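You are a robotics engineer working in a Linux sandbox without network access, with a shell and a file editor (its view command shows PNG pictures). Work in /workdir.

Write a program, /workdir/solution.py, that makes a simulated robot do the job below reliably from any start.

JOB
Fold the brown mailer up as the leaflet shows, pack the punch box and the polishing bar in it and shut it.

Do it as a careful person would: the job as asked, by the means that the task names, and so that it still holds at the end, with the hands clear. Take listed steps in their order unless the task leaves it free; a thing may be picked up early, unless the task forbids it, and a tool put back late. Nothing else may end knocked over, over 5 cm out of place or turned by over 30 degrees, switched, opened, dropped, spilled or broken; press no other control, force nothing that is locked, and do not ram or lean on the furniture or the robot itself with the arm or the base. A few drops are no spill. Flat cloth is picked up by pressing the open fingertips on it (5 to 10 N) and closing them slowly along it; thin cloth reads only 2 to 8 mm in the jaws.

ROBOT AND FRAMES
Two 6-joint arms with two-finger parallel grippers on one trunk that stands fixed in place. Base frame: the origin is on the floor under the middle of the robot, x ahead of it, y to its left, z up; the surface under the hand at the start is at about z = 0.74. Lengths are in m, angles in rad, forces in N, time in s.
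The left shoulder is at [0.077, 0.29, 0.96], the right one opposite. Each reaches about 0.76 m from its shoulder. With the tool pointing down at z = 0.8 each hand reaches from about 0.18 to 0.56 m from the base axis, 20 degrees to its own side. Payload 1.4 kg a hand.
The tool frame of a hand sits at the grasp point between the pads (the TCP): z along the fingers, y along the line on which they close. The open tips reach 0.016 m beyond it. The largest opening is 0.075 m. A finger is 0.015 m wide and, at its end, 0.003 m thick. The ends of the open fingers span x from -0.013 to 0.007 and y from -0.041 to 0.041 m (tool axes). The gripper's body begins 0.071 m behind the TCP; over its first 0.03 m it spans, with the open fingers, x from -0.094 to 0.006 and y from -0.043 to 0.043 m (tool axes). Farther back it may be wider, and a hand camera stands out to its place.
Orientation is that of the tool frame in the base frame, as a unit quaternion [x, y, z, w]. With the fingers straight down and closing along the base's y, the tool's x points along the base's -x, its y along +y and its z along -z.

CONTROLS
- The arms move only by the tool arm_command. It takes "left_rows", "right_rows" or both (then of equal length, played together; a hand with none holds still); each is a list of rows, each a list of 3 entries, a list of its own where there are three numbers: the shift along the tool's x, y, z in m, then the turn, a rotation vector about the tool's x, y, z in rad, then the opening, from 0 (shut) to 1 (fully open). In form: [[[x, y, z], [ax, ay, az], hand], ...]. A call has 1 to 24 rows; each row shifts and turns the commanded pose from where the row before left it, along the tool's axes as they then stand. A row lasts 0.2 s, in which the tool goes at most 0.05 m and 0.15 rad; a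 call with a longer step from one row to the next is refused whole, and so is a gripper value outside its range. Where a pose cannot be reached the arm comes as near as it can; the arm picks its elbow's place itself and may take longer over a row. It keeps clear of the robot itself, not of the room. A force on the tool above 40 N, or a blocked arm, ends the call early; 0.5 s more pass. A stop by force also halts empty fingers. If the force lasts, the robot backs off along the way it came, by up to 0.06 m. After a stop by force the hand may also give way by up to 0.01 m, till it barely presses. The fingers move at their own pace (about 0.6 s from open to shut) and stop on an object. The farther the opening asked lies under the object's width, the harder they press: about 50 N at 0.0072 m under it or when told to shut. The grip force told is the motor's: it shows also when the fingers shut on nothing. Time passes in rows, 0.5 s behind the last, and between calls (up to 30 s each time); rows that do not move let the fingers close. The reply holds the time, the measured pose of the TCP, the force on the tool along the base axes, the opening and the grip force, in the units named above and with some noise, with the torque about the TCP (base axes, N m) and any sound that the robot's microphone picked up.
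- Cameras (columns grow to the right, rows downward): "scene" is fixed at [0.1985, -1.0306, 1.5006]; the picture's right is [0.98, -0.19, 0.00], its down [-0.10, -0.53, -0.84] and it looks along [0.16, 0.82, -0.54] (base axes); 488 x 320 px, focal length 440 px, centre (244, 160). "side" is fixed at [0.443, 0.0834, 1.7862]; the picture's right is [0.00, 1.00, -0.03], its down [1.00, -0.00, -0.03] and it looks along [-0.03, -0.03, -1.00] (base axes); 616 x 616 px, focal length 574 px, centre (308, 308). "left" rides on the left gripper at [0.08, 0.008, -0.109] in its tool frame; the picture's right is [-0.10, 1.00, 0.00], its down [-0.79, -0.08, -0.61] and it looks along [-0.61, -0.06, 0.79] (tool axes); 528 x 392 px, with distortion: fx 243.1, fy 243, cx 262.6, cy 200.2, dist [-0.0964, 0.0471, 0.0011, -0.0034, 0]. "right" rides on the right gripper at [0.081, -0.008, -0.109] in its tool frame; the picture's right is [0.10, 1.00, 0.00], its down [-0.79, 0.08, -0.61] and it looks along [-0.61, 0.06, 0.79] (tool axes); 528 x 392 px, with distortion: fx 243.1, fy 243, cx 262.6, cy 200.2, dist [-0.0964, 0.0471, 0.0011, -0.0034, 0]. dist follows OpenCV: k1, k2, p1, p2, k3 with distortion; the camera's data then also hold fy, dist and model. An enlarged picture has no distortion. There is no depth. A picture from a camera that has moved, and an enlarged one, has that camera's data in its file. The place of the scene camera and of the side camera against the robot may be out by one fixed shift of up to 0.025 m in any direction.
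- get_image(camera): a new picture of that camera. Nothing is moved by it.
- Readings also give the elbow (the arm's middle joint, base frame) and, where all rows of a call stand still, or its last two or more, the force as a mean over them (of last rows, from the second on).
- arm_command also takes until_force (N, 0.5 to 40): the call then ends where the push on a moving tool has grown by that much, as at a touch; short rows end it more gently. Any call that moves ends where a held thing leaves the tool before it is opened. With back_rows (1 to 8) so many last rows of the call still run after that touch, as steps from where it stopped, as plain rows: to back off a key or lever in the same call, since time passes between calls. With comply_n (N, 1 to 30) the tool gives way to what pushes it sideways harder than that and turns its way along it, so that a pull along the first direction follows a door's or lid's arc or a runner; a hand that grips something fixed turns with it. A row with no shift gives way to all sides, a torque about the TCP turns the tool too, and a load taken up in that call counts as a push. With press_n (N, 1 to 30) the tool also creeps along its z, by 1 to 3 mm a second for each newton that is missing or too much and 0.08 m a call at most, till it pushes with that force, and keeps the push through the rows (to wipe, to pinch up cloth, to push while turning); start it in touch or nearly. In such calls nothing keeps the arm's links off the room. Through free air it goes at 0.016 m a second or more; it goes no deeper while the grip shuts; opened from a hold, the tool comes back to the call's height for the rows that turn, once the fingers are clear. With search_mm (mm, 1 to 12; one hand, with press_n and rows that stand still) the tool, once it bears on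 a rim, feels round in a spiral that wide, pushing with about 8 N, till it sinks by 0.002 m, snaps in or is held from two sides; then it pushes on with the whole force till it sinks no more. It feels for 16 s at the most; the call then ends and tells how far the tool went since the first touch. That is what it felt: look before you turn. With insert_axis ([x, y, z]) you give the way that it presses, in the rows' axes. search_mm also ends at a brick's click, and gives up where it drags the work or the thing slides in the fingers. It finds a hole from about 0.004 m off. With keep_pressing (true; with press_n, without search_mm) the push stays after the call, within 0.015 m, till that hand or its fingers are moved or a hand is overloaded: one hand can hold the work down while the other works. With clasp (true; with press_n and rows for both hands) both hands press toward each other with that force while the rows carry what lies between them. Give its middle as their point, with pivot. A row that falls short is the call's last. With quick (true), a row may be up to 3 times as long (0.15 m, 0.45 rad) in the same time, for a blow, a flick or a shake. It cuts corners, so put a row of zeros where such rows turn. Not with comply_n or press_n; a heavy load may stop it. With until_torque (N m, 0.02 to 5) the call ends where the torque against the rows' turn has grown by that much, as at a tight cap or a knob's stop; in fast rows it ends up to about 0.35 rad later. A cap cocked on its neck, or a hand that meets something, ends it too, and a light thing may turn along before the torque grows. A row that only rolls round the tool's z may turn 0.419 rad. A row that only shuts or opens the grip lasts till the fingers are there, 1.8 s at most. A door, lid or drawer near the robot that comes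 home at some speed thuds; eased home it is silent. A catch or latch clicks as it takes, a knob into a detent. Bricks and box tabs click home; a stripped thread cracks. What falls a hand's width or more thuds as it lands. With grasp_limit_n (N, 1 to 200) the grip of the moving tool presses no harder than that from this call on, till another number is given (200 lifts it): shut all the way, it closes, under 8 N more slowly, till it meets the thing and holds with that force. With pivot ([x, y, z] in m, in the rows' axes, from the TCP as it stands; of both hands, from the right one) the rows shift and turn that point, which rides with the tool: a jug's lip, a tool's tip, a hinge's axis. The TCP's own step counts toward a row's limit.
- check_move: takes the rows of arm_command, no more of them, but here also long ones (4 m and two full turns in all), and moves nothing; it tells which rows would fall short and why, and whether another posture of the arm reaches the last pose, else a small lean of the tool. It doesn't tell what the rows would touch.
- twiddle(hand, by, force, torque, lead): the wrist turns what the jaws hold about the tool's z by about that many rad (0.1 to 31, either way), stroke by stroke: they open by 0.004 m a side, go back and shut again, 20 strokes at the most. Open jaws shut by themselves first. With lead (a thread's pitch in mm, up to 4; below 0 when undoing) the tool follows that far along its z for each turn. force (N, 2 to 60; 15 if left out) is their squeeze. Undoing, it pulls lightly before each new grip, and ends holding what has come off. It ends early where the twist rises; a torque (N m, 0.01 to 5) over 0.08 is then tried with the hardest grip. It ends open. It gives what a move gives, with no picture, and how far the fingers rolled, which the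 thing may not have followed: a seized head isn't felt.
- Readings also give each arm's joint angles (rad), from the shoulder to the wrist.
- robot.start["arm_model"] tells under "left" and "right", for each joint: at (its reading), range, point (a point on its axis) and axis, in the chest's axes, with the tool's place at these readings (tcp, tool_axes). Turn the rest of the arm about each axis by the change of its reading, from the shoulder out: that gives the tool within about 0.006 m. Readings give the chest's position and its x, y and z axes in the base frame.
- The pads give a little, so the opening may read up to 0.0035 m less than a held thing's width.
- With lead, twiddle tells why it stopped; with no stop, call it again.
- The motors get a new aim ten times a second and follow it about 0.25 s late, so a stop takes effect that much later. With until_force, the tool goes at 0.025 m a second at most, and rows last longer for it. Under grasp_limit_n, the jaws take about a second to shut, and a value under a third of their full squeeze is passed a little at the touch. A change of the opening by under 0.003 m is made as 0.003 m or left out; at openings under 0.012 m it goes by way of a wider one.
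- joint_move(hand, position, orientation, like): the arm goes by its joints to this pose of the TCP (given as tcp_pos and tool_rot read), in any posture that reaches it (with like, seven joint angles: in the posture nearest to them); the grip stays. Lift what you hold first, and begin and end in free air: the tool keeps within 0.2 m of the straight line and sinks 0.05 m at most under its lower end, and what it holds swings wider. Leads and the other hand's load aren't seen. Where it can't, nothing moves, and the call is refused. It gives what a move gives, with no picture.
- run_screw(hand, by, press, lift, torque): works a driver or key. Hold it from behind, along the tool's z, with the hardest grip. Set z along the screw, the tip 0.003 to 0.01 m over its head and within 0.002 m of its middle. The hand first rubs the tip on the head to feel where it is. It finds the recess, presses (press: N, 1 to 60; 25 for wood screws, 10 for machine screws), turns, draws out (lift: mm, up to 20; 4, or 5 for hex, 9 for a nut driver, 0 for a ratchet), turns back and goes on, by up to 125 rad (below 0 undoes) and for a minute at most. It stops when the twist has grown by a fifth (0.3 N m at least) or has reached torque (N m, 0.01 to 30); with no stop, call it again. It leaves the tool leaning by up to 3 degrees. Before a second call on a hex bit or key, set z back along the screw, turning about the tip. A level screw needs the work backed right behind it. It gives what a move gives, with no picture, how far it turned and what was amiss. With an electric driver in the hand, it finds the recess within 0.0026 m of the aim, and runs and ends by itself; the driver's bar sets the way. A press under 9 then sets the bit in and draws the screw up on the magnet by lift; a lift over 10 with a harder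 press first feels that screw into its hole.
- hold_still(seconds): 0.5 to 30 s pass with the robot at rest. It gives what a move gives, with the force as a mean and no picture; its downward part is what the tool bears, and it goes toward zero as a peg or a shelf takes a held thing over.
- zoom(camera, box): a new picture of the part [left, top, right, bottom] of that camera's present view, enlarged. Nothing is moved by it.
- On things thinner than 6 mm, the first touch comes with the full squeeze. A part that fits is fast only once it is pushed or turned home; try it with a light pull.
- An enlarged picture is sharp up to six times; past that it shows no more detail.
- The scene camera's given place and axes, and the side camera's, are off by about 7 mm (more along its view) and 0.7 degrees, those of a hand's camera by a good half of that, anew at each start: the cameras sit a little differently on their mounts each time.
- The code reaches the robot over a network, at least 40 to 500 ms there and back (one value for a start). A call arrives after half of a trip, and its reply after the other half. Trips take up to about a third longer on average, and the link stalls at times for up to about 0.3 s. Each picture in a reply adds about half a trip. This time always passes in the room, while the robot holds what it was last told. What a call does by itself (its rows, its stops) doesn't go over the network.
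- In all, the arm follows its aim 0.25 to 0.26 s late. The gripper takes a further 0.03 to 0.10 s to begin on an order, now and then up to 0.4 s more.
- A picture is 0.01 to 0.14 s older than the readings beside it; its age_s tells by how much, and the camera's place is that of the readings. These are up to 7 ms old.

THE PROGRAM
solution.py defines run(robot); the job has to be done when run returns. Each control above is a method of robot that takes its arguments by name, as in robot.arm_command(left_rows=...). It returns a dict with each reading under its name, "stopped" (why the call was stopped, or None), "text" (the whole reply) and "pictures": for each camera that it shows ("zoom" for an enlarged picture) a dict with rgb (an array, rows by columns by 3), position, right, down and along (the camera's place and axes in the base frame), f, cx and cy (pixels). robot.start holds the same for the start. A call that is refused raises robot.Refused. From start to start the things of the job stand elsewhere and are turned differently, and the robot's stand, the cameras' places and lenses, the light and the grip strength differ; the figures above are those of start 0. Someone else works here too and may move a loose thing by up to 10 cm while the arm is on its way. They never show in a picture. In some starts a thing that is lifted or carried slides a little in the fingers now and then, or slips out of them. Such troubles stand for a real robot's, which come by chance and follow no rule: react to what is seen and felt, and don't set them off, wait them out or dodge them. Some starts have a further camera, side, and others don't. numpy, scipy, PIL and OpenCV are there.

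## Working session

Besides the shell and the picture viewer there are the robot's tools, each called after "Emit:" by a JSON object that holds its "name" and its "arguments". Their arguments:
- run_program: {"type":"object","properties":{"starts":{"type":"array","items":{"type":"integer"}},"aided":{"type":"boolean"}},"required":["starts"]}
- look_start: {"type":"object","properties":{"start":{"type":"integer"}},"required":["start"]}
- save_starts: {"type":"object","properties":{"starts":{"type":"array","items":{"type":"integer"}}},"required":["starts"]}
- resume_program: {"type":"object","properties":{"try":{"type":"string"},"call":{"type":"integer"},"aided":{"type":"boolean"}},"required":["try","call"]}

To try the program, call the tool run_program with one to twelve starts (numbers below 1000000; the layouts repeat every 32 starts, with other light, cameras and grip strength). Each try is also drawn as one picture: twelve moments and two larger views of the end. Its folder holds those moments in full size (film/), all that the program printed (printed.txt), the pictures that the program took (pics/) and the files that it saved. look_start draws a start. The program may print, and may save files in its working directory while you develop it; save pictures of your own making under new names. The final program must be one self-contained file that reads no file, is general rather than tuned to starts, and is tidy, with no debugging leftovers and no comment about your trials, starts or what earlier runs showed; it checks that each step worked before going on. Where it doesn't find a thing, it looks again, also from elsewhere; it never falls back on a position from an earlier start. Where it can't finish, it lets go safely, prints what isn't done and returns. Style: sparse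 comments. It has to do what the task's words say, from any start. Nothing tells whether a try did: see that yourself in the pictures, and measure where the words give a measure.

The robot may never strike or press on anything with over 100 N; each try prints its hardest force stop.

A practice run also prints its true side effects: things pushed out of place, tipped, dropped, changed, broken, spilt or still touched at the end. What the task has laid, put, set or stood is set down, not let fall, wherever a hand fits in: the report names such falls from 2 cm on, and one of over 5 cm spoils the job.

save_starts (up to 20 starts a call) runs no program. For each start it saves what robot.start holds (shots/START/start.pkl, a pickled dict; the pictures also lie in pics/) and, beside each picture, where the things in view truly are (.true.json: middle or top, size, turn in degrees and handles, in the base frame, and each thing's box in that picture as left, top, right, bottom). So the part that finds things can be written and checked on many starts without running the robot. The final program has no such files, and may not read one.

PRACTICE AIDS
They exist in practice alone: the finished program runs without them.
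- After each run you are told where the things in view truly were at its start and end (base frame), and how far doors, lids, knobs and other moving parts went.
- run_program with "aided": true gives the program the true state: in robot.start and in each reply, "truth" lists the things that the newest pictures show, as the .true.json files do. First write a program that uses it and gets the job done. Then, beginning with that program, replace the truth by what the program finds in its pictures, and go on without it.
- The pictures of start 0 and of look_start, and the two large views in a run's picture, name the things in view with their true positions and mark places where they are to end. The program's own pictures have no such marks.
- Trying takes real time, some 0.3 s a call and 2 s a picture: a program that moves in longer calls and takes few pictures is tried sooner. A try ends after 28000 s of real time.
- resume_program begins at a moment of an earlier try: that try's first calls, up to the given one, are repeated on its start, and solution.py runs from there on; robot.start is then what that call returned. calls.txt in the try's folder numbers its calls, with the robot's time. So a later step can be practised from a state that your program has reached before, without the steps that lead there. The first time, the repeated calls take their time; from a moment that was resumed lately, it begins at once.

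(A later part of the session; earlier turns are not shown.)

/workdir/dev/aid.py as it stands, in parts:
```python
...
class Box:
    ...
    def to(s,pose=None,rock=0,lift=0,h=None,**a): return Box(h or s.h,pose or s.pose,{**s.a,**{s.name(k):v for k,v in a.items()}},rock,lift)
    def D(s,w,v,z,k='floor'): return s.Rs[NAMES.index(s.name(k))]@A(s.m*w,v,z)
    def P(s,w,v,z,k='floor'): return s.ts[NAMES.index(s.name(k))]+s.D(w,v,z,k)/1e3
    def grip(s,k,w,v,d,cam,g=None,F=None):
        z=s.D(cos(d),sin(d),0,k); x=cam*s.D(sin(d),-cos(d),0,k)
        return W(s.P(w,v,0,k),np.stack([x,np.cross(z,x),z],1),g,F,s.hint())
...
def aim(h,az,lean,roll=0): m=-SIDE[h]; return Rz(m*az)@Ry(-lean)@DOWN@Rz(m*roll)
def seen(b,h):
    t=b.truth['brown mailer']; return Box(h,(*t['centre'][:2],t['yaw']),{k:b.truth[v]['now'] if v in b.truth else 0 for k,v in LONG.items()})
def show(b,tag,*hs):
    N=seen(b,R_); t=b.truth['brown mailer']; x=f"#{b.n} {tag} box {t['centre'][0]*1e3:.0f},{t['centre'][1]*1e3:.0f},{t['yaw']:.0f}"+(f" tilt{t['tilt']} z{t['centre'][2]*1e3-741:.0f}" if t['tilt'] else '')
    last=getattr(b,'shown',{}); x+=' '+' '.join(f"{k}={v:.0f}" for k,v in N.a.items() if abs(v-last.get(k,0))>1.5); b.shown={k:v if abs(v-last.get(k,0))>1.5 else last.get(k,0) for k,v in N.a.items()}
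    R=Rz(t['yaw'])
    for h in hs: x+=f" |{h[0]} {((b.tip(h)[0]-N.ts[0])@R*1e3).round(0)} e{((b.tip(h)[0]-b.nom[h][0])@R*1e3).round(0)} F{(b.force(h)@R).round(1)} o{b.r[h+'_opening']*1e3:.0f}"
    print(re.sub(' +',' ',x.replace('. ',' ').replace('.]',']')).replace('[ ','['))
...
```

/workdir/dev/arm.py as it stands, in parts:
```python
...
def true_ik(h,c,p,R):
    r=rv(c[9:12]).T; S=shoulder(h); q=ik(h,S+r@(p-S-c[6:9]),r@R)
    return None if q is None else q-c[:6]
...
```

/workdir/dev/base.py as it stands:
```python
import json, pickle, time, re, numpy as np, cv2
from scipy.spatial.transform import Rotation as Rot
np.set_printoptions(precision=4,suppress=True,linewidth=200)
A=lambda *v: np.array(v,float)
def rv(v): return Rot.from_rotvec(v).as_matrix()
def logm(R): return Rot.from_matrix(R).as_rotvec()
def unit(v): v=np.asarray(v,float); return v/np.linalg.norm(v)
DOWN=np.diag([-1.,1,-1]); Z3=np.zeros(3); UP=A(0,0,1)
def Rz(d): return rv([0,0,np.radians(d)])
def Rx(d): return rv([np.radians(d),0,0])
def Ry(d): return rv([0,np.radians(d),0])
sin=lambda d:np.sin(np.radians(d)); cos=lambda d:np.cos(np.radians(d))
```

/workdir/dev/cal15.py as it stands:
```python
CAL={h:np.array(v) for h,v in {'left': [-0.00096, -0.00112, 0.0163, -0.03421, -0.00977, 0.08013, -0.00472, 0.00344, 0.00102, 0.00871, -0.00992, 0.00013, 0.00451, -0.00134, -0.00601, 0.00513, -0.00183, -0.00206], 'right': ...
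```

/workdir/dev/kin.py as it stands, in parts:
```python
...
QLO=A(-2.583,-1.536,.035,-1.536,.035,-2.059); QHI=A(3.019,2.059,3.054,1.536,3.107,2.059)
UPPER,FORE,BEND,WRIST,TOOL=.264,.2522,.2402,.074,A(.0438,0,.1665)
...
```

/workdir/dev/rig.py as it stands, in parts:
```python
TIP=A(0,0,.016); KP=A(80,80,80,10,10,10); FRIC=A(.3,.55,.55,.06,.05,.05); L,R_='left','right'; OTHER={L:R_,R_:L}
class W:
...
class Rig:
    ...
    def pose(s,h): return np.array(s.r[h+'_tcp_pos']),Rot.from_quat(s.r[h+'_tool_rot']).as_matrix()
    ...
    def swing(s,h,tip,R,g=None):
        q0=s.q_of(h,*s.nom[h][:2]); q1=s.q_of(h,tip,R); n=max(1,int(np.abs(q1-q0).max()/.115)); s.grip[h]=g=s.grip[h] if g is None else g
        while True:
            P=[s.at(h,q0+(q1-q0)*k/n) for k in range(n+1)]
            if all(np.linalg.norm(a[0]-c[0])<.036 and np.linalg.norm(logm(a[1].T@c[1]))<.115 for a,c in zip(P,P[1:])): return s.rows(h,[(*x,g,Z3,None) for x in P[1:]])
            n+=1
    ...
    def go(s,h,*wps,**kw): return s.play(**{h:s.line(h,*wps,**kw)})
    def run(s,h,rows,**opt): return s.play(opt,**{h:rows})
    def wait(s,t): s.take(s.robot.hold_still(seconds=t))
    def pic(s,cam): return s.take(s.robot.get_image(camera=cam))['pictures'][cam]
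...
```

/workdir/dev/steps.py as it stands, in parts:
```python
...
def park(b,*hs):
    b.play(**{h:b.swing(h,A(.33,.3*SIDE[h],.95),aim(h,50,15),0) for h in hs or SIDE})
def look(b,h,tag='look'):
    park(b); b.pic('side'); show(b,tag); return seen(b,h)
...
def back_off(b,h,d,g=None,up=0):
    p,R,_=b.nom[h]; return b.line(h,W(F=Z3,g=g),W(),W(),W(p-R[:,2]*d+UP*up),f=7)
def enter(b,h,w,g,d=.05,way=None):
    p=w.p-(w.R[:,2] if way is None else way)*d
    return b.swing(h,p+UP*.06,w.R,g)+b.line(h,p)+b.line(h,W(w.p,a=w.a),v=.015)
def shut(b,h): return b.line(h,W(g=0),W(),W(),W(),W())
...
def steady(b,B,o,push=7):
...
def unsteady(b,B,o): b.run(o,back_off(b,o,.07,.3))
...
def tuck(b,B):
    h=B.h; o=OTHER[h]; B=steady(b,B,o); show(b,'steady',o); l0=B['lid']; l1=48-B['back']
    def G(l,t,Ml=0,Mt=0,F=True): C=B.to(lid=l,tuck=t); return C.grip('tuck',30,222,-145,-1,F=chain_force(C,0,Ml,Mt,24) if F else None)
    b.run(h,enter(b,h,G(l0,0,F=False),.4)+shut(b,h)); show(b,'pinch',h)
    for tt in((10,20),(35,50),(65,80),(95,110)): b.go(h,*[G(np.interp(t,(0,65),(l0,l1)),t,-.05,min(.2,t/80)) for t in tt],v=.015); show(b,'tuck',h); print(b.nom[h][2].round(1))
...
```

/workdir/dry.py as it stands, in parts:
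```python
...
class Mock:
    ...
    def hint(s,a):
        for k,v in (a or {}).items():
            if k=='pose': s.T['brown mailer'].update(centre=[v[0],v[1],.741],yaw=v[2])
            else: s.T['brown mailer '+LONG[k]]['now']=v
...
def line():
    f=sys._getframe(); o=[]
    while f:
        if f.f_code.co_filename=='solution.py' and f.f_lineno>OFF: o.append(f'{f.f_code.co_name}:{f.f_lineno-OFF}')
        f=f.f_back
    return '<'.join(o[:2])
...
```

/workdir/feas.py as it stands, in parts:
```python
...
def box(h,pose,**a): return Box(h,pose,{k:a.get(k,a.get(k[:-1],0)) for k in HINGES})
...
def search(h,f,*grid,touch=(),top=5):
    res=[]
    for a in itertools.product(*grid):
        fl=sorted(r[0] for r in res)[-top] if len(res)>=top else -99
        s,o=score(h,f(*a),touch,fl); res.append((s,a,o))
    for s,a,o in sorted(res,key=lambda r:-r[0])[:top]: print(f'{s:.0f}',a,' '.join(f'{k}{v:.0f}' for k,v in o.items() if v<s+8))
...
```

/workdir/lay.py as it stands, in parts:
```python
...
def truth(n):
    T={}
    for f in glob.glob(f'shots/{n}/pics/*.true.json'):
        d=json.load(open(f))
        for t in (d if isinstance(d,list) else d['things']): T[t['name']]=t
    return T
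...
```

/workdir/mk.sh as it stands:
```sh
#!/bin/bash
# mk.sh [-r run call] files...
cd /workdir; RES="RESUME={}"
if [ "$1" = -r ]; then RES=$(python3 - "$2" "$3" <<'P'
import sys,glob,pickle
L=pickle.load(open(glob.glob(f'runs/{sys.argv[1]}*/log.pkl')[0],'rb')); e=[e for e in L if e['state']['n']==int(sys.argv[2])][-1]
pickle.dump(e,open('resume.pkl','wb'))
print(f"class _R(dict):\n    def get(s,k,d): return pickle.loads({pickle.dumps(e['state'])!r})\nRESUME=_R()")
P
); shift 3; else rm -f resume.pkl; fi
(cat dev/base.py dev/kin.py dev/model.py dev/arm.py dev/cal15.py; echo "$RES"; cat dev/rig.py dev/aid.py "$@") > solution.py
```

```bash
cd /workdir
cat >> dev/steps.py <<'E'
def room(h,p,R):
    q=true_ik(h,CAL[h],p-R@TIP,R)
    return -1 if q is None else min(np.min(q-QLO),np.min(QHI-q),q[2]-BEND-.15)
def pack(b,B,name,z):
    h=B.h; t=b.truth[name]; c=A(*t['centre'][:2],TABLE); best=None
    for flip,lean,tilt in itertools.product((0,180),(10,20,30),(0,-8,8,-15,15)):
        R=Rz(t['yaw']+flip)@Rx(tilt)@Ry(-lean)@DOWN; p=c+UP*(.003+.018*abs(sin(tilt)))+R[:,2]*A(1,1,0)*.006
        sc=min(.3,room(h,p,R),room(h,p+UP*.07,R))-abs(tilt)*.008-abs(lean-20)*.002
        if best is None or sc>best[0]: best=sc,p,R,lean,tilt
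    sc,p,R,lean,tilt=best; print(name,round(sc,2),lean,tilt)
    b.run(h,b.swing(h,p+UP*.1,R,.85)+b.line(h,p+UP*.03)+b.line(h,p,v=.012)); b.run(h,shut(b,h),grasp_limit_n=30); print('held',b.r[h+'_opening'],b.r[h+'_finger_force'])
    Q=Rz(B.pose[2]+90)@aim(h,90,lean); q=B.P(0,6,z+4.5)+Q[:,2]*A(1,1,0)*.006
    b.run(h,b.line(h,p+UP*.1)+b.swing(h,q+UP*.095,Q)); show(b,'over',h); print(b.truth[name])
    b.run(h,b.line(h,q+UP*.015,v=.015)+b.line(h,W(q,F=-3*UP),W(),v=.005)); show(b,'down',h)
    b.run(h,b.line(h,W(F=Z3,g=.62),W(),W())+b.line(h,q+UP*.1,v=.015),grasp_limit_n=200); b.pic(h); show(b,'out',h); print(b.truth[name]); park(b,h)
def wing(b,B):
    h=B.h; o=OTHER[h]; B=steady(b,B,o); b0,l0=B['back'],B['lid']
    def K(a,gap,F=0,back=None,lid=None):
        C=B.to(wing=a,back=back or b0,lid=l0 if lid is None else lid); y=C.D(0,0,1,'lid'); z=C.D(-sin(55),-cos(55),0,'lid'); x=C.D(cos(55),-sin(55),0,'lid'); n=C.D(0,0,-1,'wing')
        R=np.stack([x,np.cross(z,x),z],1); p=C.P(104,146,-1.5,'wing')-x*(.0015-.0055*np.clip(x@n/.08,-1,1))-y*(gap/2e3+.003*(y@n<0))
        return W(p,R,gap/75,-F*n,C.hint())
    w=K(-25,0); w.a=None; b.run(h,enter(b,h,w,0,.04,B.D(-1,0,-.3)))
    for bk in((b0+(88-b0)*t for t in(.2,.4,.6)),(b0+(88-b0)*t for t in(.8,1))): b.go(h,*[K(4,0,1.5,k,l0+3) for k in bk],v=.008); show(b,'back',h)
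    for aa in(((12,0),(25,0),(40,10)),((55,20),(70,35),(85,45)),((100,52),(115,50),(130,42)),((142,31),(152,23),(162,17))):
        b.go(h,*[K(a,g,np.interp(a,(0,17,115,140),(0,3.6,3.6,0)),89,l0+np.interp(a,(0,17,90),(3,10,0))) for a,g in aa],v=.01); show(b,'wing',h)
    b.wait(4); show(b,'waited',h); b.go(h,*[K(a,g,0,89) for a,g in((140,34),(120,46),(100,54),(80,54))],v=.015); b.run(h,back_off(b,h,.05)); show(b,'out'); unsteady(b,B,o)
E
sed -i 's/^import json, pickle,/import itertools, json, pickle,/' dev/base.py
cat > dev/m.py <<'E'
def main(b):
    pack(b,seen(b,L),'punch box',0); pack(b,look(b,R_),'polishing bar',17); wing(b,look(b,L)); look(b,L)
E
./mk.sh -r 043 180 dev/steps.py dev/m.py && python3 dry.py 2>&1
```

```text
call 4 pack:133<main:147: l ARM-tuck -8
call 5 pack:134<main:147: l ARM-tuck -8
FAIL no ik left [0.5448 0.151  0.8984] ['main:147', 'wing:141', 'enter:31']
```

```bash
cd /workdir && python3 - <<'E'
s=open('dev/steps.py').read()
s=s.replace("y=C.D(0,0,1,'lid'); z=C.D(-sin(55),-cos(55),0,'lid'); x=C.D(cos(55),-sin(55),0,'lid'); n=C.D(0,0,-1,'wing')","E=B.to(back=89,lid=12); y=E.D(0,0,1,'lid'); z=E.D(-sin(52),-cos(52),0,'lid'); x=E.D(cos(52),-sin(52),0,'lid'); n=C.D(0,0,-1,'wing')")
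s=s.replace("abs(lean-20)*.002","abs(lean-30)*.004").replace("w=K(-25,0); w.a=None; b.run(h,enter(b,h,w,0,.04,B.D(-1,0,-.3)))","w=K(-22,0); w.a=None; b.run(h,enter(b,h,w,0,.04,B.D(-1,0,.5)))")
open('dev/steps.py','w').write(s)
E
./mk.sh -r 043 180 dev/steps.py dev/m.py && python3 dry.py 2>&1
```

```text
call 4 pack:133<main:147: l ARM-tuck -6
call 5 pack:134<main:147: l ARM-tuck -6
call 19 wing:142<main:147: r BODY-tuck 0
call 20 wing:144<main:147: r BODY-tuck 0
call 21 wing:144<main:147: r BODY-tuck 0
call 22 wing:144<main:147: r BODY-tuck 0
call 23 wing:144<main:147: r BODY-tuck 0
call 24 wing:145<main:147: r BODY-tuck 0
call 25 wing:145<main:147: r BODY-tuck 0
call 26 unsteady:109<wing:145: r BODY-tuck 0
dry ok 27 calls 491 s
```

```bash
cd /workdir && cat > t.py <<'E'
exec(open('feas.py').read())
base=dict(front=89,fear=90,bear=90,outer=90,top=90,inner=90,tuck=51)
def K(B,a,gap,lean,yawt,r=37,v=152):
    C=B.to(wing=a); x=B.D(cos(lean),-sin(lean),0,'lid'); z=B.D(-sin(lean),-cos(lean),0,'lid'); R=rv(B.D(0,B.m*np.radians(yawt),0,'lid'))@np.stack([x,np.cross(z,x),z],1); x=R[:,0]
    y=R[:,1]*np.sign(R[:,1]@B.D(0,0,1,'lid')); n=C.D(0,0,-1,'wing')
    return C,W(C.P(67+r,v,-1.5,'wing')-x*(.0015-.0055*np.clip(x@n/.08,-1,1))-y*(gap/2e3+.003*(y@n<0)),R,gap/75)
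for back,lid in((59,10),(68,5)):
  for x in(.44,.47):
    print(back,x)
    def f(d,v,yaw):
        o=box(R_,(x,0,yaw),back=back,lid=lid,**base).grip('front',38,-80,122,1,0)
        return [(B:=box(L,(x,0,yaw),back=back,lid=lid,wingL=t,**base),B.grip('wing',92,v,d,1,.2),o) for t in(0,35,70,105)]
    search(L,f,(-110,-125,-140,-155,-170),(155,),(-90,-105,-120),touch=('wing',),top=2)
    def f(lean,yawt,yaw):
        o=box(R_,(x,0,yaw),back=back,lid=lid,**base).grip('front',38,-80,122,1,0); B=box(L,(x,0,yaw),back=back,lid=lid,**base)
        return [(*K(B,a,g,lean,yawt),o) for a,g in((45,45),(100,55),(130,42),(162,17))]
    search(L,f,(40,50,60,70,80),(0,10),(-90,-105,-120,-135),touch=('wing','lid'),top=3)
E
time python3 t.py
```

```text
59 0.44
-62 (-170, 155, -90) J-62
-67 (-155, 155, -90) hands-67
1 (80, 0, -90) J1 table4 f-tuck9
1 (70, 0, -90) J9 f-tuck1
-99 (40, 0, -90) 
59 0.47
-62 (-170, 155, -90) J-62
-99 (-110, 155, -90) 
1 (80, 0, -90) J1 table4
-99 (40, 0, -90) 
-99 (40, 0, -105) 
68 0.44
-57 (-155, 155, -90) J-57 hands-56
-59 (-125, 155, -90) J-59
2 (80, 0, -90) J2 table9 f-tuck9
1 (70, 0, -90) f-tuck1
0 (50, 0, -90) J0 f-tuck0
68 0.47
-59 (-155, 155, -90) J-59 hands-51
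-59 (-140, 155, -90) J-59 hands-57
2 (80, 0, -90) J2 table9 f-tuck9
1 (70, 0, -90) J3 f-tuck1
-99 (40, 0, -90) 
real	0m1.605s
user	0m1.543s
sys	0m0.083s
```

```bash
cd /workdir && ls
```

```text
cal.pkl
col.pkl
col2.pkl
dev
dry.py
feas.py
geo.py
last.sh
lay.py
mk.sh
mont.py
old
ortho.py
pics
resume.pkl
runs
shots
solution.py
start0
summ.py
t.py
t2.py
t3.py
t5.py
```

```bash
cd /workdir && cat dev/steps.py
```

```text
EDGE=.30
def park(b,*hs):
    b.play(**{h:b.swing(h,A(.33,.3*SIDE[h],.95),aim(h,50,15),0) for h in hs or SIDE})
def look(b,h,tag='look'):
    park(b); b.pic('side'); show(b,tag); return seen(b,h)
def rise(b,h,z=.06): return b.line(h,W(F=Z3),W(b.nom[h][0]+UP*z),f=7)
def hold(b,h,p,R,F=Z3,g=0,push=13):
    p=p-corner(R,UP,g)+UP*HALF
    return b.swing(h,p+UP*.09,R,g)+b.line(h,p+UP*.015)+b.line(h,W(p),W(F=F-UP*push),v=.006,f=4)
def drag(b,goal):
    for _ in range(8):
        B=seen(b,R_); turn=(goal[2]-B.pose[2]+180)%360-180; c=B.P(0,20,0); off=B.to(goal).P(0,20,0)-c
        if abs(turn)<7 and np.linalg.norm(off)<.015: break
        turn=np.clip(turn*1.7+np.clip(turn*2,-12,12),-80,80); off=off*min(1.5,.1/np.linalg.norm(off))
        R={h:aim(h,45,25) for h in SIDE}; at=lambda h,t:c+off*t+Rz(turn*(t-.5))@A(0,.085*SIDE[h],0)
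        b.play(**{h:hold(b,h,at(h,0),R[h],push=5) for h in SIDE})
        b.play(**{h:b.line(h,*[W(at(h,t)-corner(R[h],UP)+UP*HALF,F=-5*UP+2.2*unit(at(h,t)-at(h,t-.01)),a=dict(pose=goal)) for t in np.linspace(0,1,16)[1:]]) for h in SIDE})
        show(b,'drag',L,R_); b.play(**{h:rise(b,h,.02) for h in SIDE})
def nick(b,B):
    h=B.h; o=OTHER[h]; N=9
    b.run(o,hold(b,o,B.P(0,85,0),aim(o,90,30,90),F=B.D(0,4,0),g=0,push=17))
    R=aim(h,90,4,90); P=lambda a,d=0:B.to(lid=a).P(0,249.5+d,-1,'tuck')+B.D(0,.003,0)
    b.run(h,b.swing(h,P(0,6)+UP*.06,R)+b.line(h,P(0,6)+UP*.012)+b.line(h,P(0,6)-UP*.002,W(P(0,-8)-UP*.001),W(P(0),F=B.D(0,-N,-2.5)),v=.004)); show(b,'edge',h,o)
    for aa in((2,5,8,12),(16,20,25),(30,36),(42,48)):
        b.go(h,*[W(P(a),F=B.to(lid=a).D(0,-N,min(1.6,a*.08),'lid'),a=dict(lid=a)) for a in aa],v=.008); show(b,f'lift{aa[-1]}',h)
    b.go(h,W(P(35),F=B.D(0,-3,0)),W(P(25,10),F=Z3,a=dict(lid=15)),P(25,30)); b.run(o,rise(b,o))
def back_off(b,h,d,g=None,up=0):
    p,R,_=b.nom[h]; return b.line(h,W(F=Z3,g=g),W(),W(),W(p-R[:,2]*d+UP*up),f=7)
def enter(b,h,w,g,d=.05,way=None):
    p=w.p-(w.R[:,2] if way is None else way)*d
    return b.swing(h,p+UP*.06,w.R,g)+b.line(h,p)+b.line(h,W(w.p,a=w.a),v=.015)
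def shut(b,h): return b.line(h,W(g=0),W(),W(),W(),W())
def raise_front(b,B):
    h=B.h; o=OTHER[h]; R=aim(h,70,30)
    b.run(h,b.swing(h,B.P(0,150,0)+UP*.09,R,0)+b.line(h,B.P(0,150,20,'lid'))+b.line(h,B.P(0,150,4),W(F=-6*UP),v=.006)); show(b,'rock',h)
    G=lambda a,**k:B.to(front=a,lift=k.pop('lift',0)).grip('front',30,-72,110,1,**k)
    b.run(o,enter(b,o,G(30,lift=19),.8,.06,B.D(0,1,0))); show(b,'in',o)
    b.run(o,shut(b,o)); show(b,'shut',o); b.run(h,rise(b,h)); show(b,'free',o)
    b.go(o,G(40,lift=8),*[G(a,F=-5*UP) for a in(50,60,70,80,90,100)],v=.01); show(b,'up',o); b.wait(2)
    b.go(o,*[G(a,F=-2*UP) for a in(90,80,70,58)]); show(b,'rest',o); b.run(o,back_off(b,o,.06,.3))
def mix(p,q,t): return tuple(A(*p)+(A(*q)-A(*p))*t)
def over_front(b,B,x):
    h=B.h; o=OTHER[h]; m=-B.m; y0=90-90*m; a0=B['front']
    G=lambda a,pose=None,**k:B.to(pose,front=a).grip('front',30,-72,100,1,**k)
    b.run(o,enter(b,o,G(a0),.4)); b.run(o,shut(b,o)); show(b,'shut',o)
    p1=(x,-.1*m,y0+20*m); p2=(x,.04*m,y0-27*m)
    b.go(o,*[G(a0+(90-a0)*t,mix(B.pose,p1,t),F=-3*UP) for t in np.linspace(0,1,8)[1:]],v=.02); show(b,'slid',o)
    b.go(o,*[G(a,p1,F=-6*UP) for a in(100,110,120,128,134,138)],v=.01); show(b,'over',o); b.wait(7); show(b,'waited',o)
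    b.go(o,*[G(a,p1,F=-2*UP) for a in(125,110,95,80)]); show(b,'rest',o)
    b.go(o,*[G(80,mix(p1,p2,t),F=-1*UP) for t in np.linspace(0,1,10)[1:]],v=.02); show(b,'carried',o); b.run(o,back_off(b,o,.06,.3))
def raise_back(b,B):
    h=B.h; o=OTHER[h]
    if b.n<48: b.run(o,hold(b,o,B.to(h=o).P(130,0,0),aim(o,90,55,60),push=11))
    G=lambda a,lid=8,**k:B.to(back=a,lid=lid,tuck=0,pose=k.pop('pose',None),lift=k.pop('lift',0)).grip('tuck',-10,215,-140,-1,**k)
    w=G(22); w.p=B.P(-10,215,0,'tuck'); w.a=None
    if b.n<48: b.run(h,enter(b,h,w,.6,.06,B.D(-.5,-.87,0,'tuck'))); show(b,'in',h); b.run(h,shut(b,h)); show(b,'shut',h)
    F=lambda a,f:B.to(back=a).D(0,0,f,'back')
    if b.n<48: b.go(h,*[G(a,l,F=F(a,1.8)) for a,l in((18,14),(25,16),(35,18),(45,18),(55,18),(65,18),(75,16),(85,16),(95,14),(105,14),(115,12),(122,12))]); show(b,'up',h,o)
    b.go(h,W(F=A(0,0,-3.5)+B.D(0,-1,0))); b.run(o,back_off(b,o,.05)+b.swing(o,A(.33,.3*SIDE[o],.95),aim(o,50,15),0)); show(b,'alone',h)
    for aa in(((128,10),(134,8)),((140,6),(144,4))): b.go(h,*[G(a,l,F=-4.5*UP+B.D(0,-.5,0)) for a,l in aa]); show(b,'over',h)
    b.wait(7); show(b,'waited',h)
    b.go(h,*[G(a,12,F=-UP*(a-82)/16) for a in(130,115,100,90,84)]); show(b,'rest',h); p1=(.44,0,-90)
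    b.go(h,*[G(84,12,pose=mix(B.pose,p1,t)) for t in np.linspace(0,1,10)[1:]],v=.015); show(b,'turned',h); b.run(h,back_off(b,h,.06,.4))
def ear(b,B,s):
    h=B.h; o=OTHER[h]; k='fear' if s<0 else 'bear'
    def K(a,F=0):
        C=B.to(**{k:a}); n=C.D(0,0,-1,k); R=aim(h,np.interp(a,(0,90,150),(65,60,72) if s<0 else (80,60,58)),52,np.interp(a,(90,140),(90,102)))
        return W(C.P(np.interp(a,(60,140),(109,105)),s*np.interp(a,(90,146),(66,66) if s<0 else (63,56)),-1.5,k)-corner(R,n),R,0,-F*n,C.hint())
    w=K(-22); w.a=None; b.run(h,enter(b,h,w,0,.04,B.D(-1,0,-.3)))
    for aa in((-5,8,20,35),(50,65,80,95),(110,125,137,146)):
        b.go(h,*[K(a,np.interp(a,(0,17),(0,2.7))) for a in aa],v=.008); show(b,k,h)
    b.wait(4); b.go(h,*[K(a,np.interp(a,(85,150),(0,2.7))) for a in(135,120,105,90,75)],v=.015); b.go(h,b.nom[h][0]+B.D(.045,0,.03)); show(b,'out')
def steady(b,B,o,push=7):
    a=max(85,B["front"]); C=B.to(h=o); G=lambda a,**k:C.to(front=a).grip('front',38,-80,122,1,**k)
    b.run(o,enter(b,o,G(B['front']),.4)+shut(b,o)+b.line(o,G(a,F=-push*UP))); return B.to(front=a)
def ears(b,B):
    h=B.h; o=OTHER[h]; a0=B['front']; B=steady(b,B,o); show(b,'steady',o)
    for s in(-1,1): ear(b,B,s)
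    b.go(o,B.to(h=o,front=a0).grip('front',38,-80,122,1,F=-UP))
    b.play(**{o:back_off(b,o,.07,.3),h:rise(b,h,.08)})
def posture(B,lean,tilt):
    """Jaws across the side wall; the tool leans in from the side and away from the robot."""
    z0=B.D(-sin(lean),0,-cos(lean)); v=B.D(0,1,0); z=z0*cos(tilt)+v*sin(tilt); x=z0*sin(tilt)-v*cos(tilt)
    return np.stack([x,np.cross(z,x),z],1)
def side(b,B):
    h=B.h; o=OTHER[h]; a0=B['front']; B=steady(b,B,o,2); C=B.to(h=o); S=lambda a,F,**k:C.to(front=a,**k).grip('front',38,-80,122,1,F=F)
    def K(a,r,v,lean,tilt,gap,F):
        C=B.to(outer=a[0],top=a[1],inner=a[2]); n=C.D(0,0,-1,'inner'); R=posture(B,lean,tilt); y=B.D(-cos(lean),0,sin(lean))
        p=C.P(144.2+r,v,-1.5,'inner')-R[:,0]*(.0015-.0055*np.clip(R[:,0]@n/.08,-1,1))-y*(gap/2e3+.003*(y@n<0))
        return W(p,R,gap/75,-F*n,C.hint())
    b.go(o,S(a0+2,Z3,rock=0),S(a0+2,Z3,rock=8),S(a0+2,Z3,rock=16)); show(b,'tilt',o)
    w=W(B.P(190,-24,6),posture(B,55,0)); b.run(h,enter(b,h,w,0,.03,B.D(-1,0,0))); show(b,'under',h)
    b.play(**{h:b.line(h,K((12,1,1),44,-22,55,0,0,1),v=.008),o:b.line(o,S(a0+2,Z3,rock=8),S(85,Z3),W(F=-9*UP))}); show(b,'down',h,o)
    b.go(h,*[K((a,5,4),38,v,l,t,0,1.7) for a,v,l,t in((25,-20,55,3),(40,-18,55,6),(55,-14,52,10),(70,-10,48,14),(88,-6,45,18))],v=.015); show(b,'up',h,o)
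    b.go(h,*[K((90,8,6),38,-4,l,20,g,2) for l,g in((44,10),(43,20),(42,30),(41,40),(40,50),(40,60))]); show(b,'open',h)
    b.go(h,*[K((92,t,i),36,0,l,22,g,3.5) for t,i,l,g in((25,10,40,62),(45,12,38,64),(65,14,35,66),(80,16,32,66))],v=.012); show(b,'over',h,o)
    b.go(o,S(a0,-UP)); b.run(o,back_off(b,o,.07,.3)+b.swing(o,A(.33,.3*SIDE[o],.95),aim(o,50,15),0)); show(b,'alone',h)
    b.go(h,*[K((91,t,i),36,0,l,t_,g,3.5) for t,i,g,l,t_ in((88,22,56,24,26),(90,35,47,16,30),(90,48,38,10,30))],v=.012); show(b,'down',h)
def seat(b,B,limit=14):
    h=B.h; R=posture(B,0,25); K=lambda g,z,F=0,o=None:W(B.P(79.5-g/2,2,z),R,o,-F*UP,B.to(outer=90,top=90,inner=90).hint())
    def S(t): N=seen(b,h); show(b,t,h); print('   ',N['outer'],N['top'],N['inner'],b.r[h+'_finger_force'])
    b.go(h,K(34,29,2,34/75),K(28,31,1,28/75),W()); S('near')
    soft(b,b.run,h,b.line(h,K(22,32,1,0),K(16,33,1),*[W()]*6),grasp_limit_n=limit); S('squeezed')
    for z in(27,21,15): soft(b,b.run,h,b.line(h,K(11,z,limit*.8),W(),v=.003)); S('slid')
    b.run(h,b.line(h,W(F=Z3),f=8)+b.line(h,W(g=.4),W(),W(),W()),grasp_limit_n=200); S('open'); b.run(h,back_off(b,h,.07))
def lock(b,B):
    h=B.h; R=aim(h,90,2,0); p=B.P(72,0,63)-R[:,0]*.0015
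    b.run(h,b.swing(h,p+UP*.05,R,0)+b.line(h,p+UP*.012)+b.line(h,p,v=.006)+b.line(h,W(F=-26*UP),W(),f=5)); show(b,'press',h); b.run(h,rise(b,h)); show(b,'locked')
def unsteady(b,B,o): b.run(o,back_off(b,o,.07,.3))
def chain_force(B,Mb,Ml,Mt,r):
    """Force at the tuck (r from its crease) that gives these moments at the back and lid creases, with Mt at the tuck's."""
    hs=[B.P(0,47.5,0,'back'),B.P(0,106.5,0,'lid')]; t=B.P(0,198,0,'tuck'); ax=B.Rs[0][:,0]
    return np.linalg.lstsq(np.array([np.cross(ax,t-p) for p in hs]+[ax]),A(Mb-Mt,Ml-Mt,0),rcond=.15)[0]
def tuck(b,B):
    h=B.h; o=OTHER[h]; B=steady(b,B,o); show(b,'steady',o); l0=B['lid']; l1=48-B['back']
    def G(l,t,Ml=0,Mt=0,F=True): C=B.to(lid=l,tuck=t); return C.grip('tuck',30,222,-145,-1,F=chain_force(C,0,Ml,Mt,24) if F else None)
    b.run(h,enter(b,h,G(l0,0,F=False),.4)+shut(b,h)); show(b,'pinch',h)
    for tt in((10,20),(35,50),(65,80),(95,110)): b.go(h,*[G(np.interp(t,(0,65),(l0,l1)),t,-.05,min(.2,t/80)) for t in tt],v=.015); show(b,'tuck',h); print(b.nom[h][2].round(1))
    b.wait(2); b.go(h,*[G(l1+(110-t)/4,t,0,(t-58)/260) for t in(95,80,60)]); show(b,'rest',h); b.run(h,back_off(b,h,.06,.4)); show(b,'free')
def room(h,p,R):
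    q=true_ik(h,CAL[h],p-R@TIP,R)
    return -1 if q is None else min(np.min(q-QLO),np.min(QHI-q),q[2]-BEND-.15)
def pack(b,B,name,z):
    h=B.h; t=b.truth[name]; c=A(*t['centre'][:2],TABLE); best=None
    for flip,lean,tilt in itertools.product((0,180),(10,20,30),(0,-8,8,-15,15)):
        R=Rz(t['yaw']+flip)@Rx(tilt)@Ry(-lean)@DOWN; p=c+UP*(.003+.018*abs(sin(tilt)))+R[:,2]*A(1,1,0)*.006
        sc=min(.3,room(h,p,R),room(h,p+UP*.07,R))-abs(tilt)*.008-abs(lean-30)*.004
        if best is None or sc>best[0]: best=sc,p,R,lean,tilt
    sc,p,R,lean,tilt=best; print(name,round(sc,2),lean,tilt)
    b.run(h,b.swing(h,p+UP*.1,R,.85)+b.line(h,p+UP*.03)+b.line(h,p,v=.012)); b.run(h,shut(b,h),grasp_limit_n=30); print('held',b.r[h+'_opening'],b.r[h+'_finger_force'])
    Q=Rz(B.pose[2]+90)@aim(h,90,lean); q=B.P(0,6,z+4.5)+Q[:,2]*A(1,1,0)*.006
    b.run(h,b.line(h,p+UP*.1)+b.swing(h,q+UP*.095,Q)); show(b,'over',h); print(b.truth[name])
    b.run(h,b.line(h,q+UP*.015,v=.015)+b.line(h,W(q,F=-3*UP),W(),v=.005)); show(b,'down',h)
    b.run(h,b.line(h,W(F=Z3,g=.62),W(),W())+b.line(h,q+UP*.1,v=.015),grasp_limit_n=200); b.pic(h); show(b,'out',h); print(b.truth[name]); park(b,h)
def wing(b,B):
    h=B.h; o=OTHER[h]; B=steady(b,B,o); b0,l0=B['back'],B['lid']
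    def K(a,gap,F=0,back=None,lid=None):
        C=B.to(wing=a,back=back or b0,lid=l0 if lid is None else lid); E=B.to(back=89,lid=12); y=E.D(0,0,1,'lid'); z=E.D(-sin(52),-cos(52),0,'lid'); x=E.D(cos(52),-sin(52),0,'lid'); n=C.D(0,0,-1,'wing')
        R=np.stack([x,np.cross(z,x),z],1); p=C.P(104,146,-1.5,'wing')-x*(.0015-.0055*np.clip(x@n/.08,-1,1))-y*(gap/2e3+.003*(y@n<0))
        return W(p,R,gap/75,-F*n,C.hint())
    w=K(-22,0); w.a=None; b.run(h,enter(b,h,w,0,.04,B.D(-1,0,.5)))
    for bk in((b0+(88-b0)*t for t in(.2,.4,.6)),(b0+(88-b0)*t for t in(.8,1))): b.go(h,*[K(4,0,1.5,k,l0+3) for k in bk],v=.008); show(b,'back',h)
    for aa in(((12,0),(25,0),(40,10)),((55,20),(70,35),(85,45)),((100,52),(115,50),(130,42)),((142,31),(152,23),(162,17))):
        b.go(h,*[K(a,g,np.interp(a,(0,17,115,140),(0,3.6,3.6,0)),89,l0+np.interp(a,(0,17,90),(3,10,0))) for a,g in aa],v=.01); show(b,'wing',h)
    b.wait(4); show(b,'waited',h); b.go(h,*[K(a,g,0,89) for a,g in((140,34),(120,46),(100,54),(80,54))],v=.015); b.run(h,back_off(b,h,.05)); show(b,'out'); unsteady(b,B,o)
```

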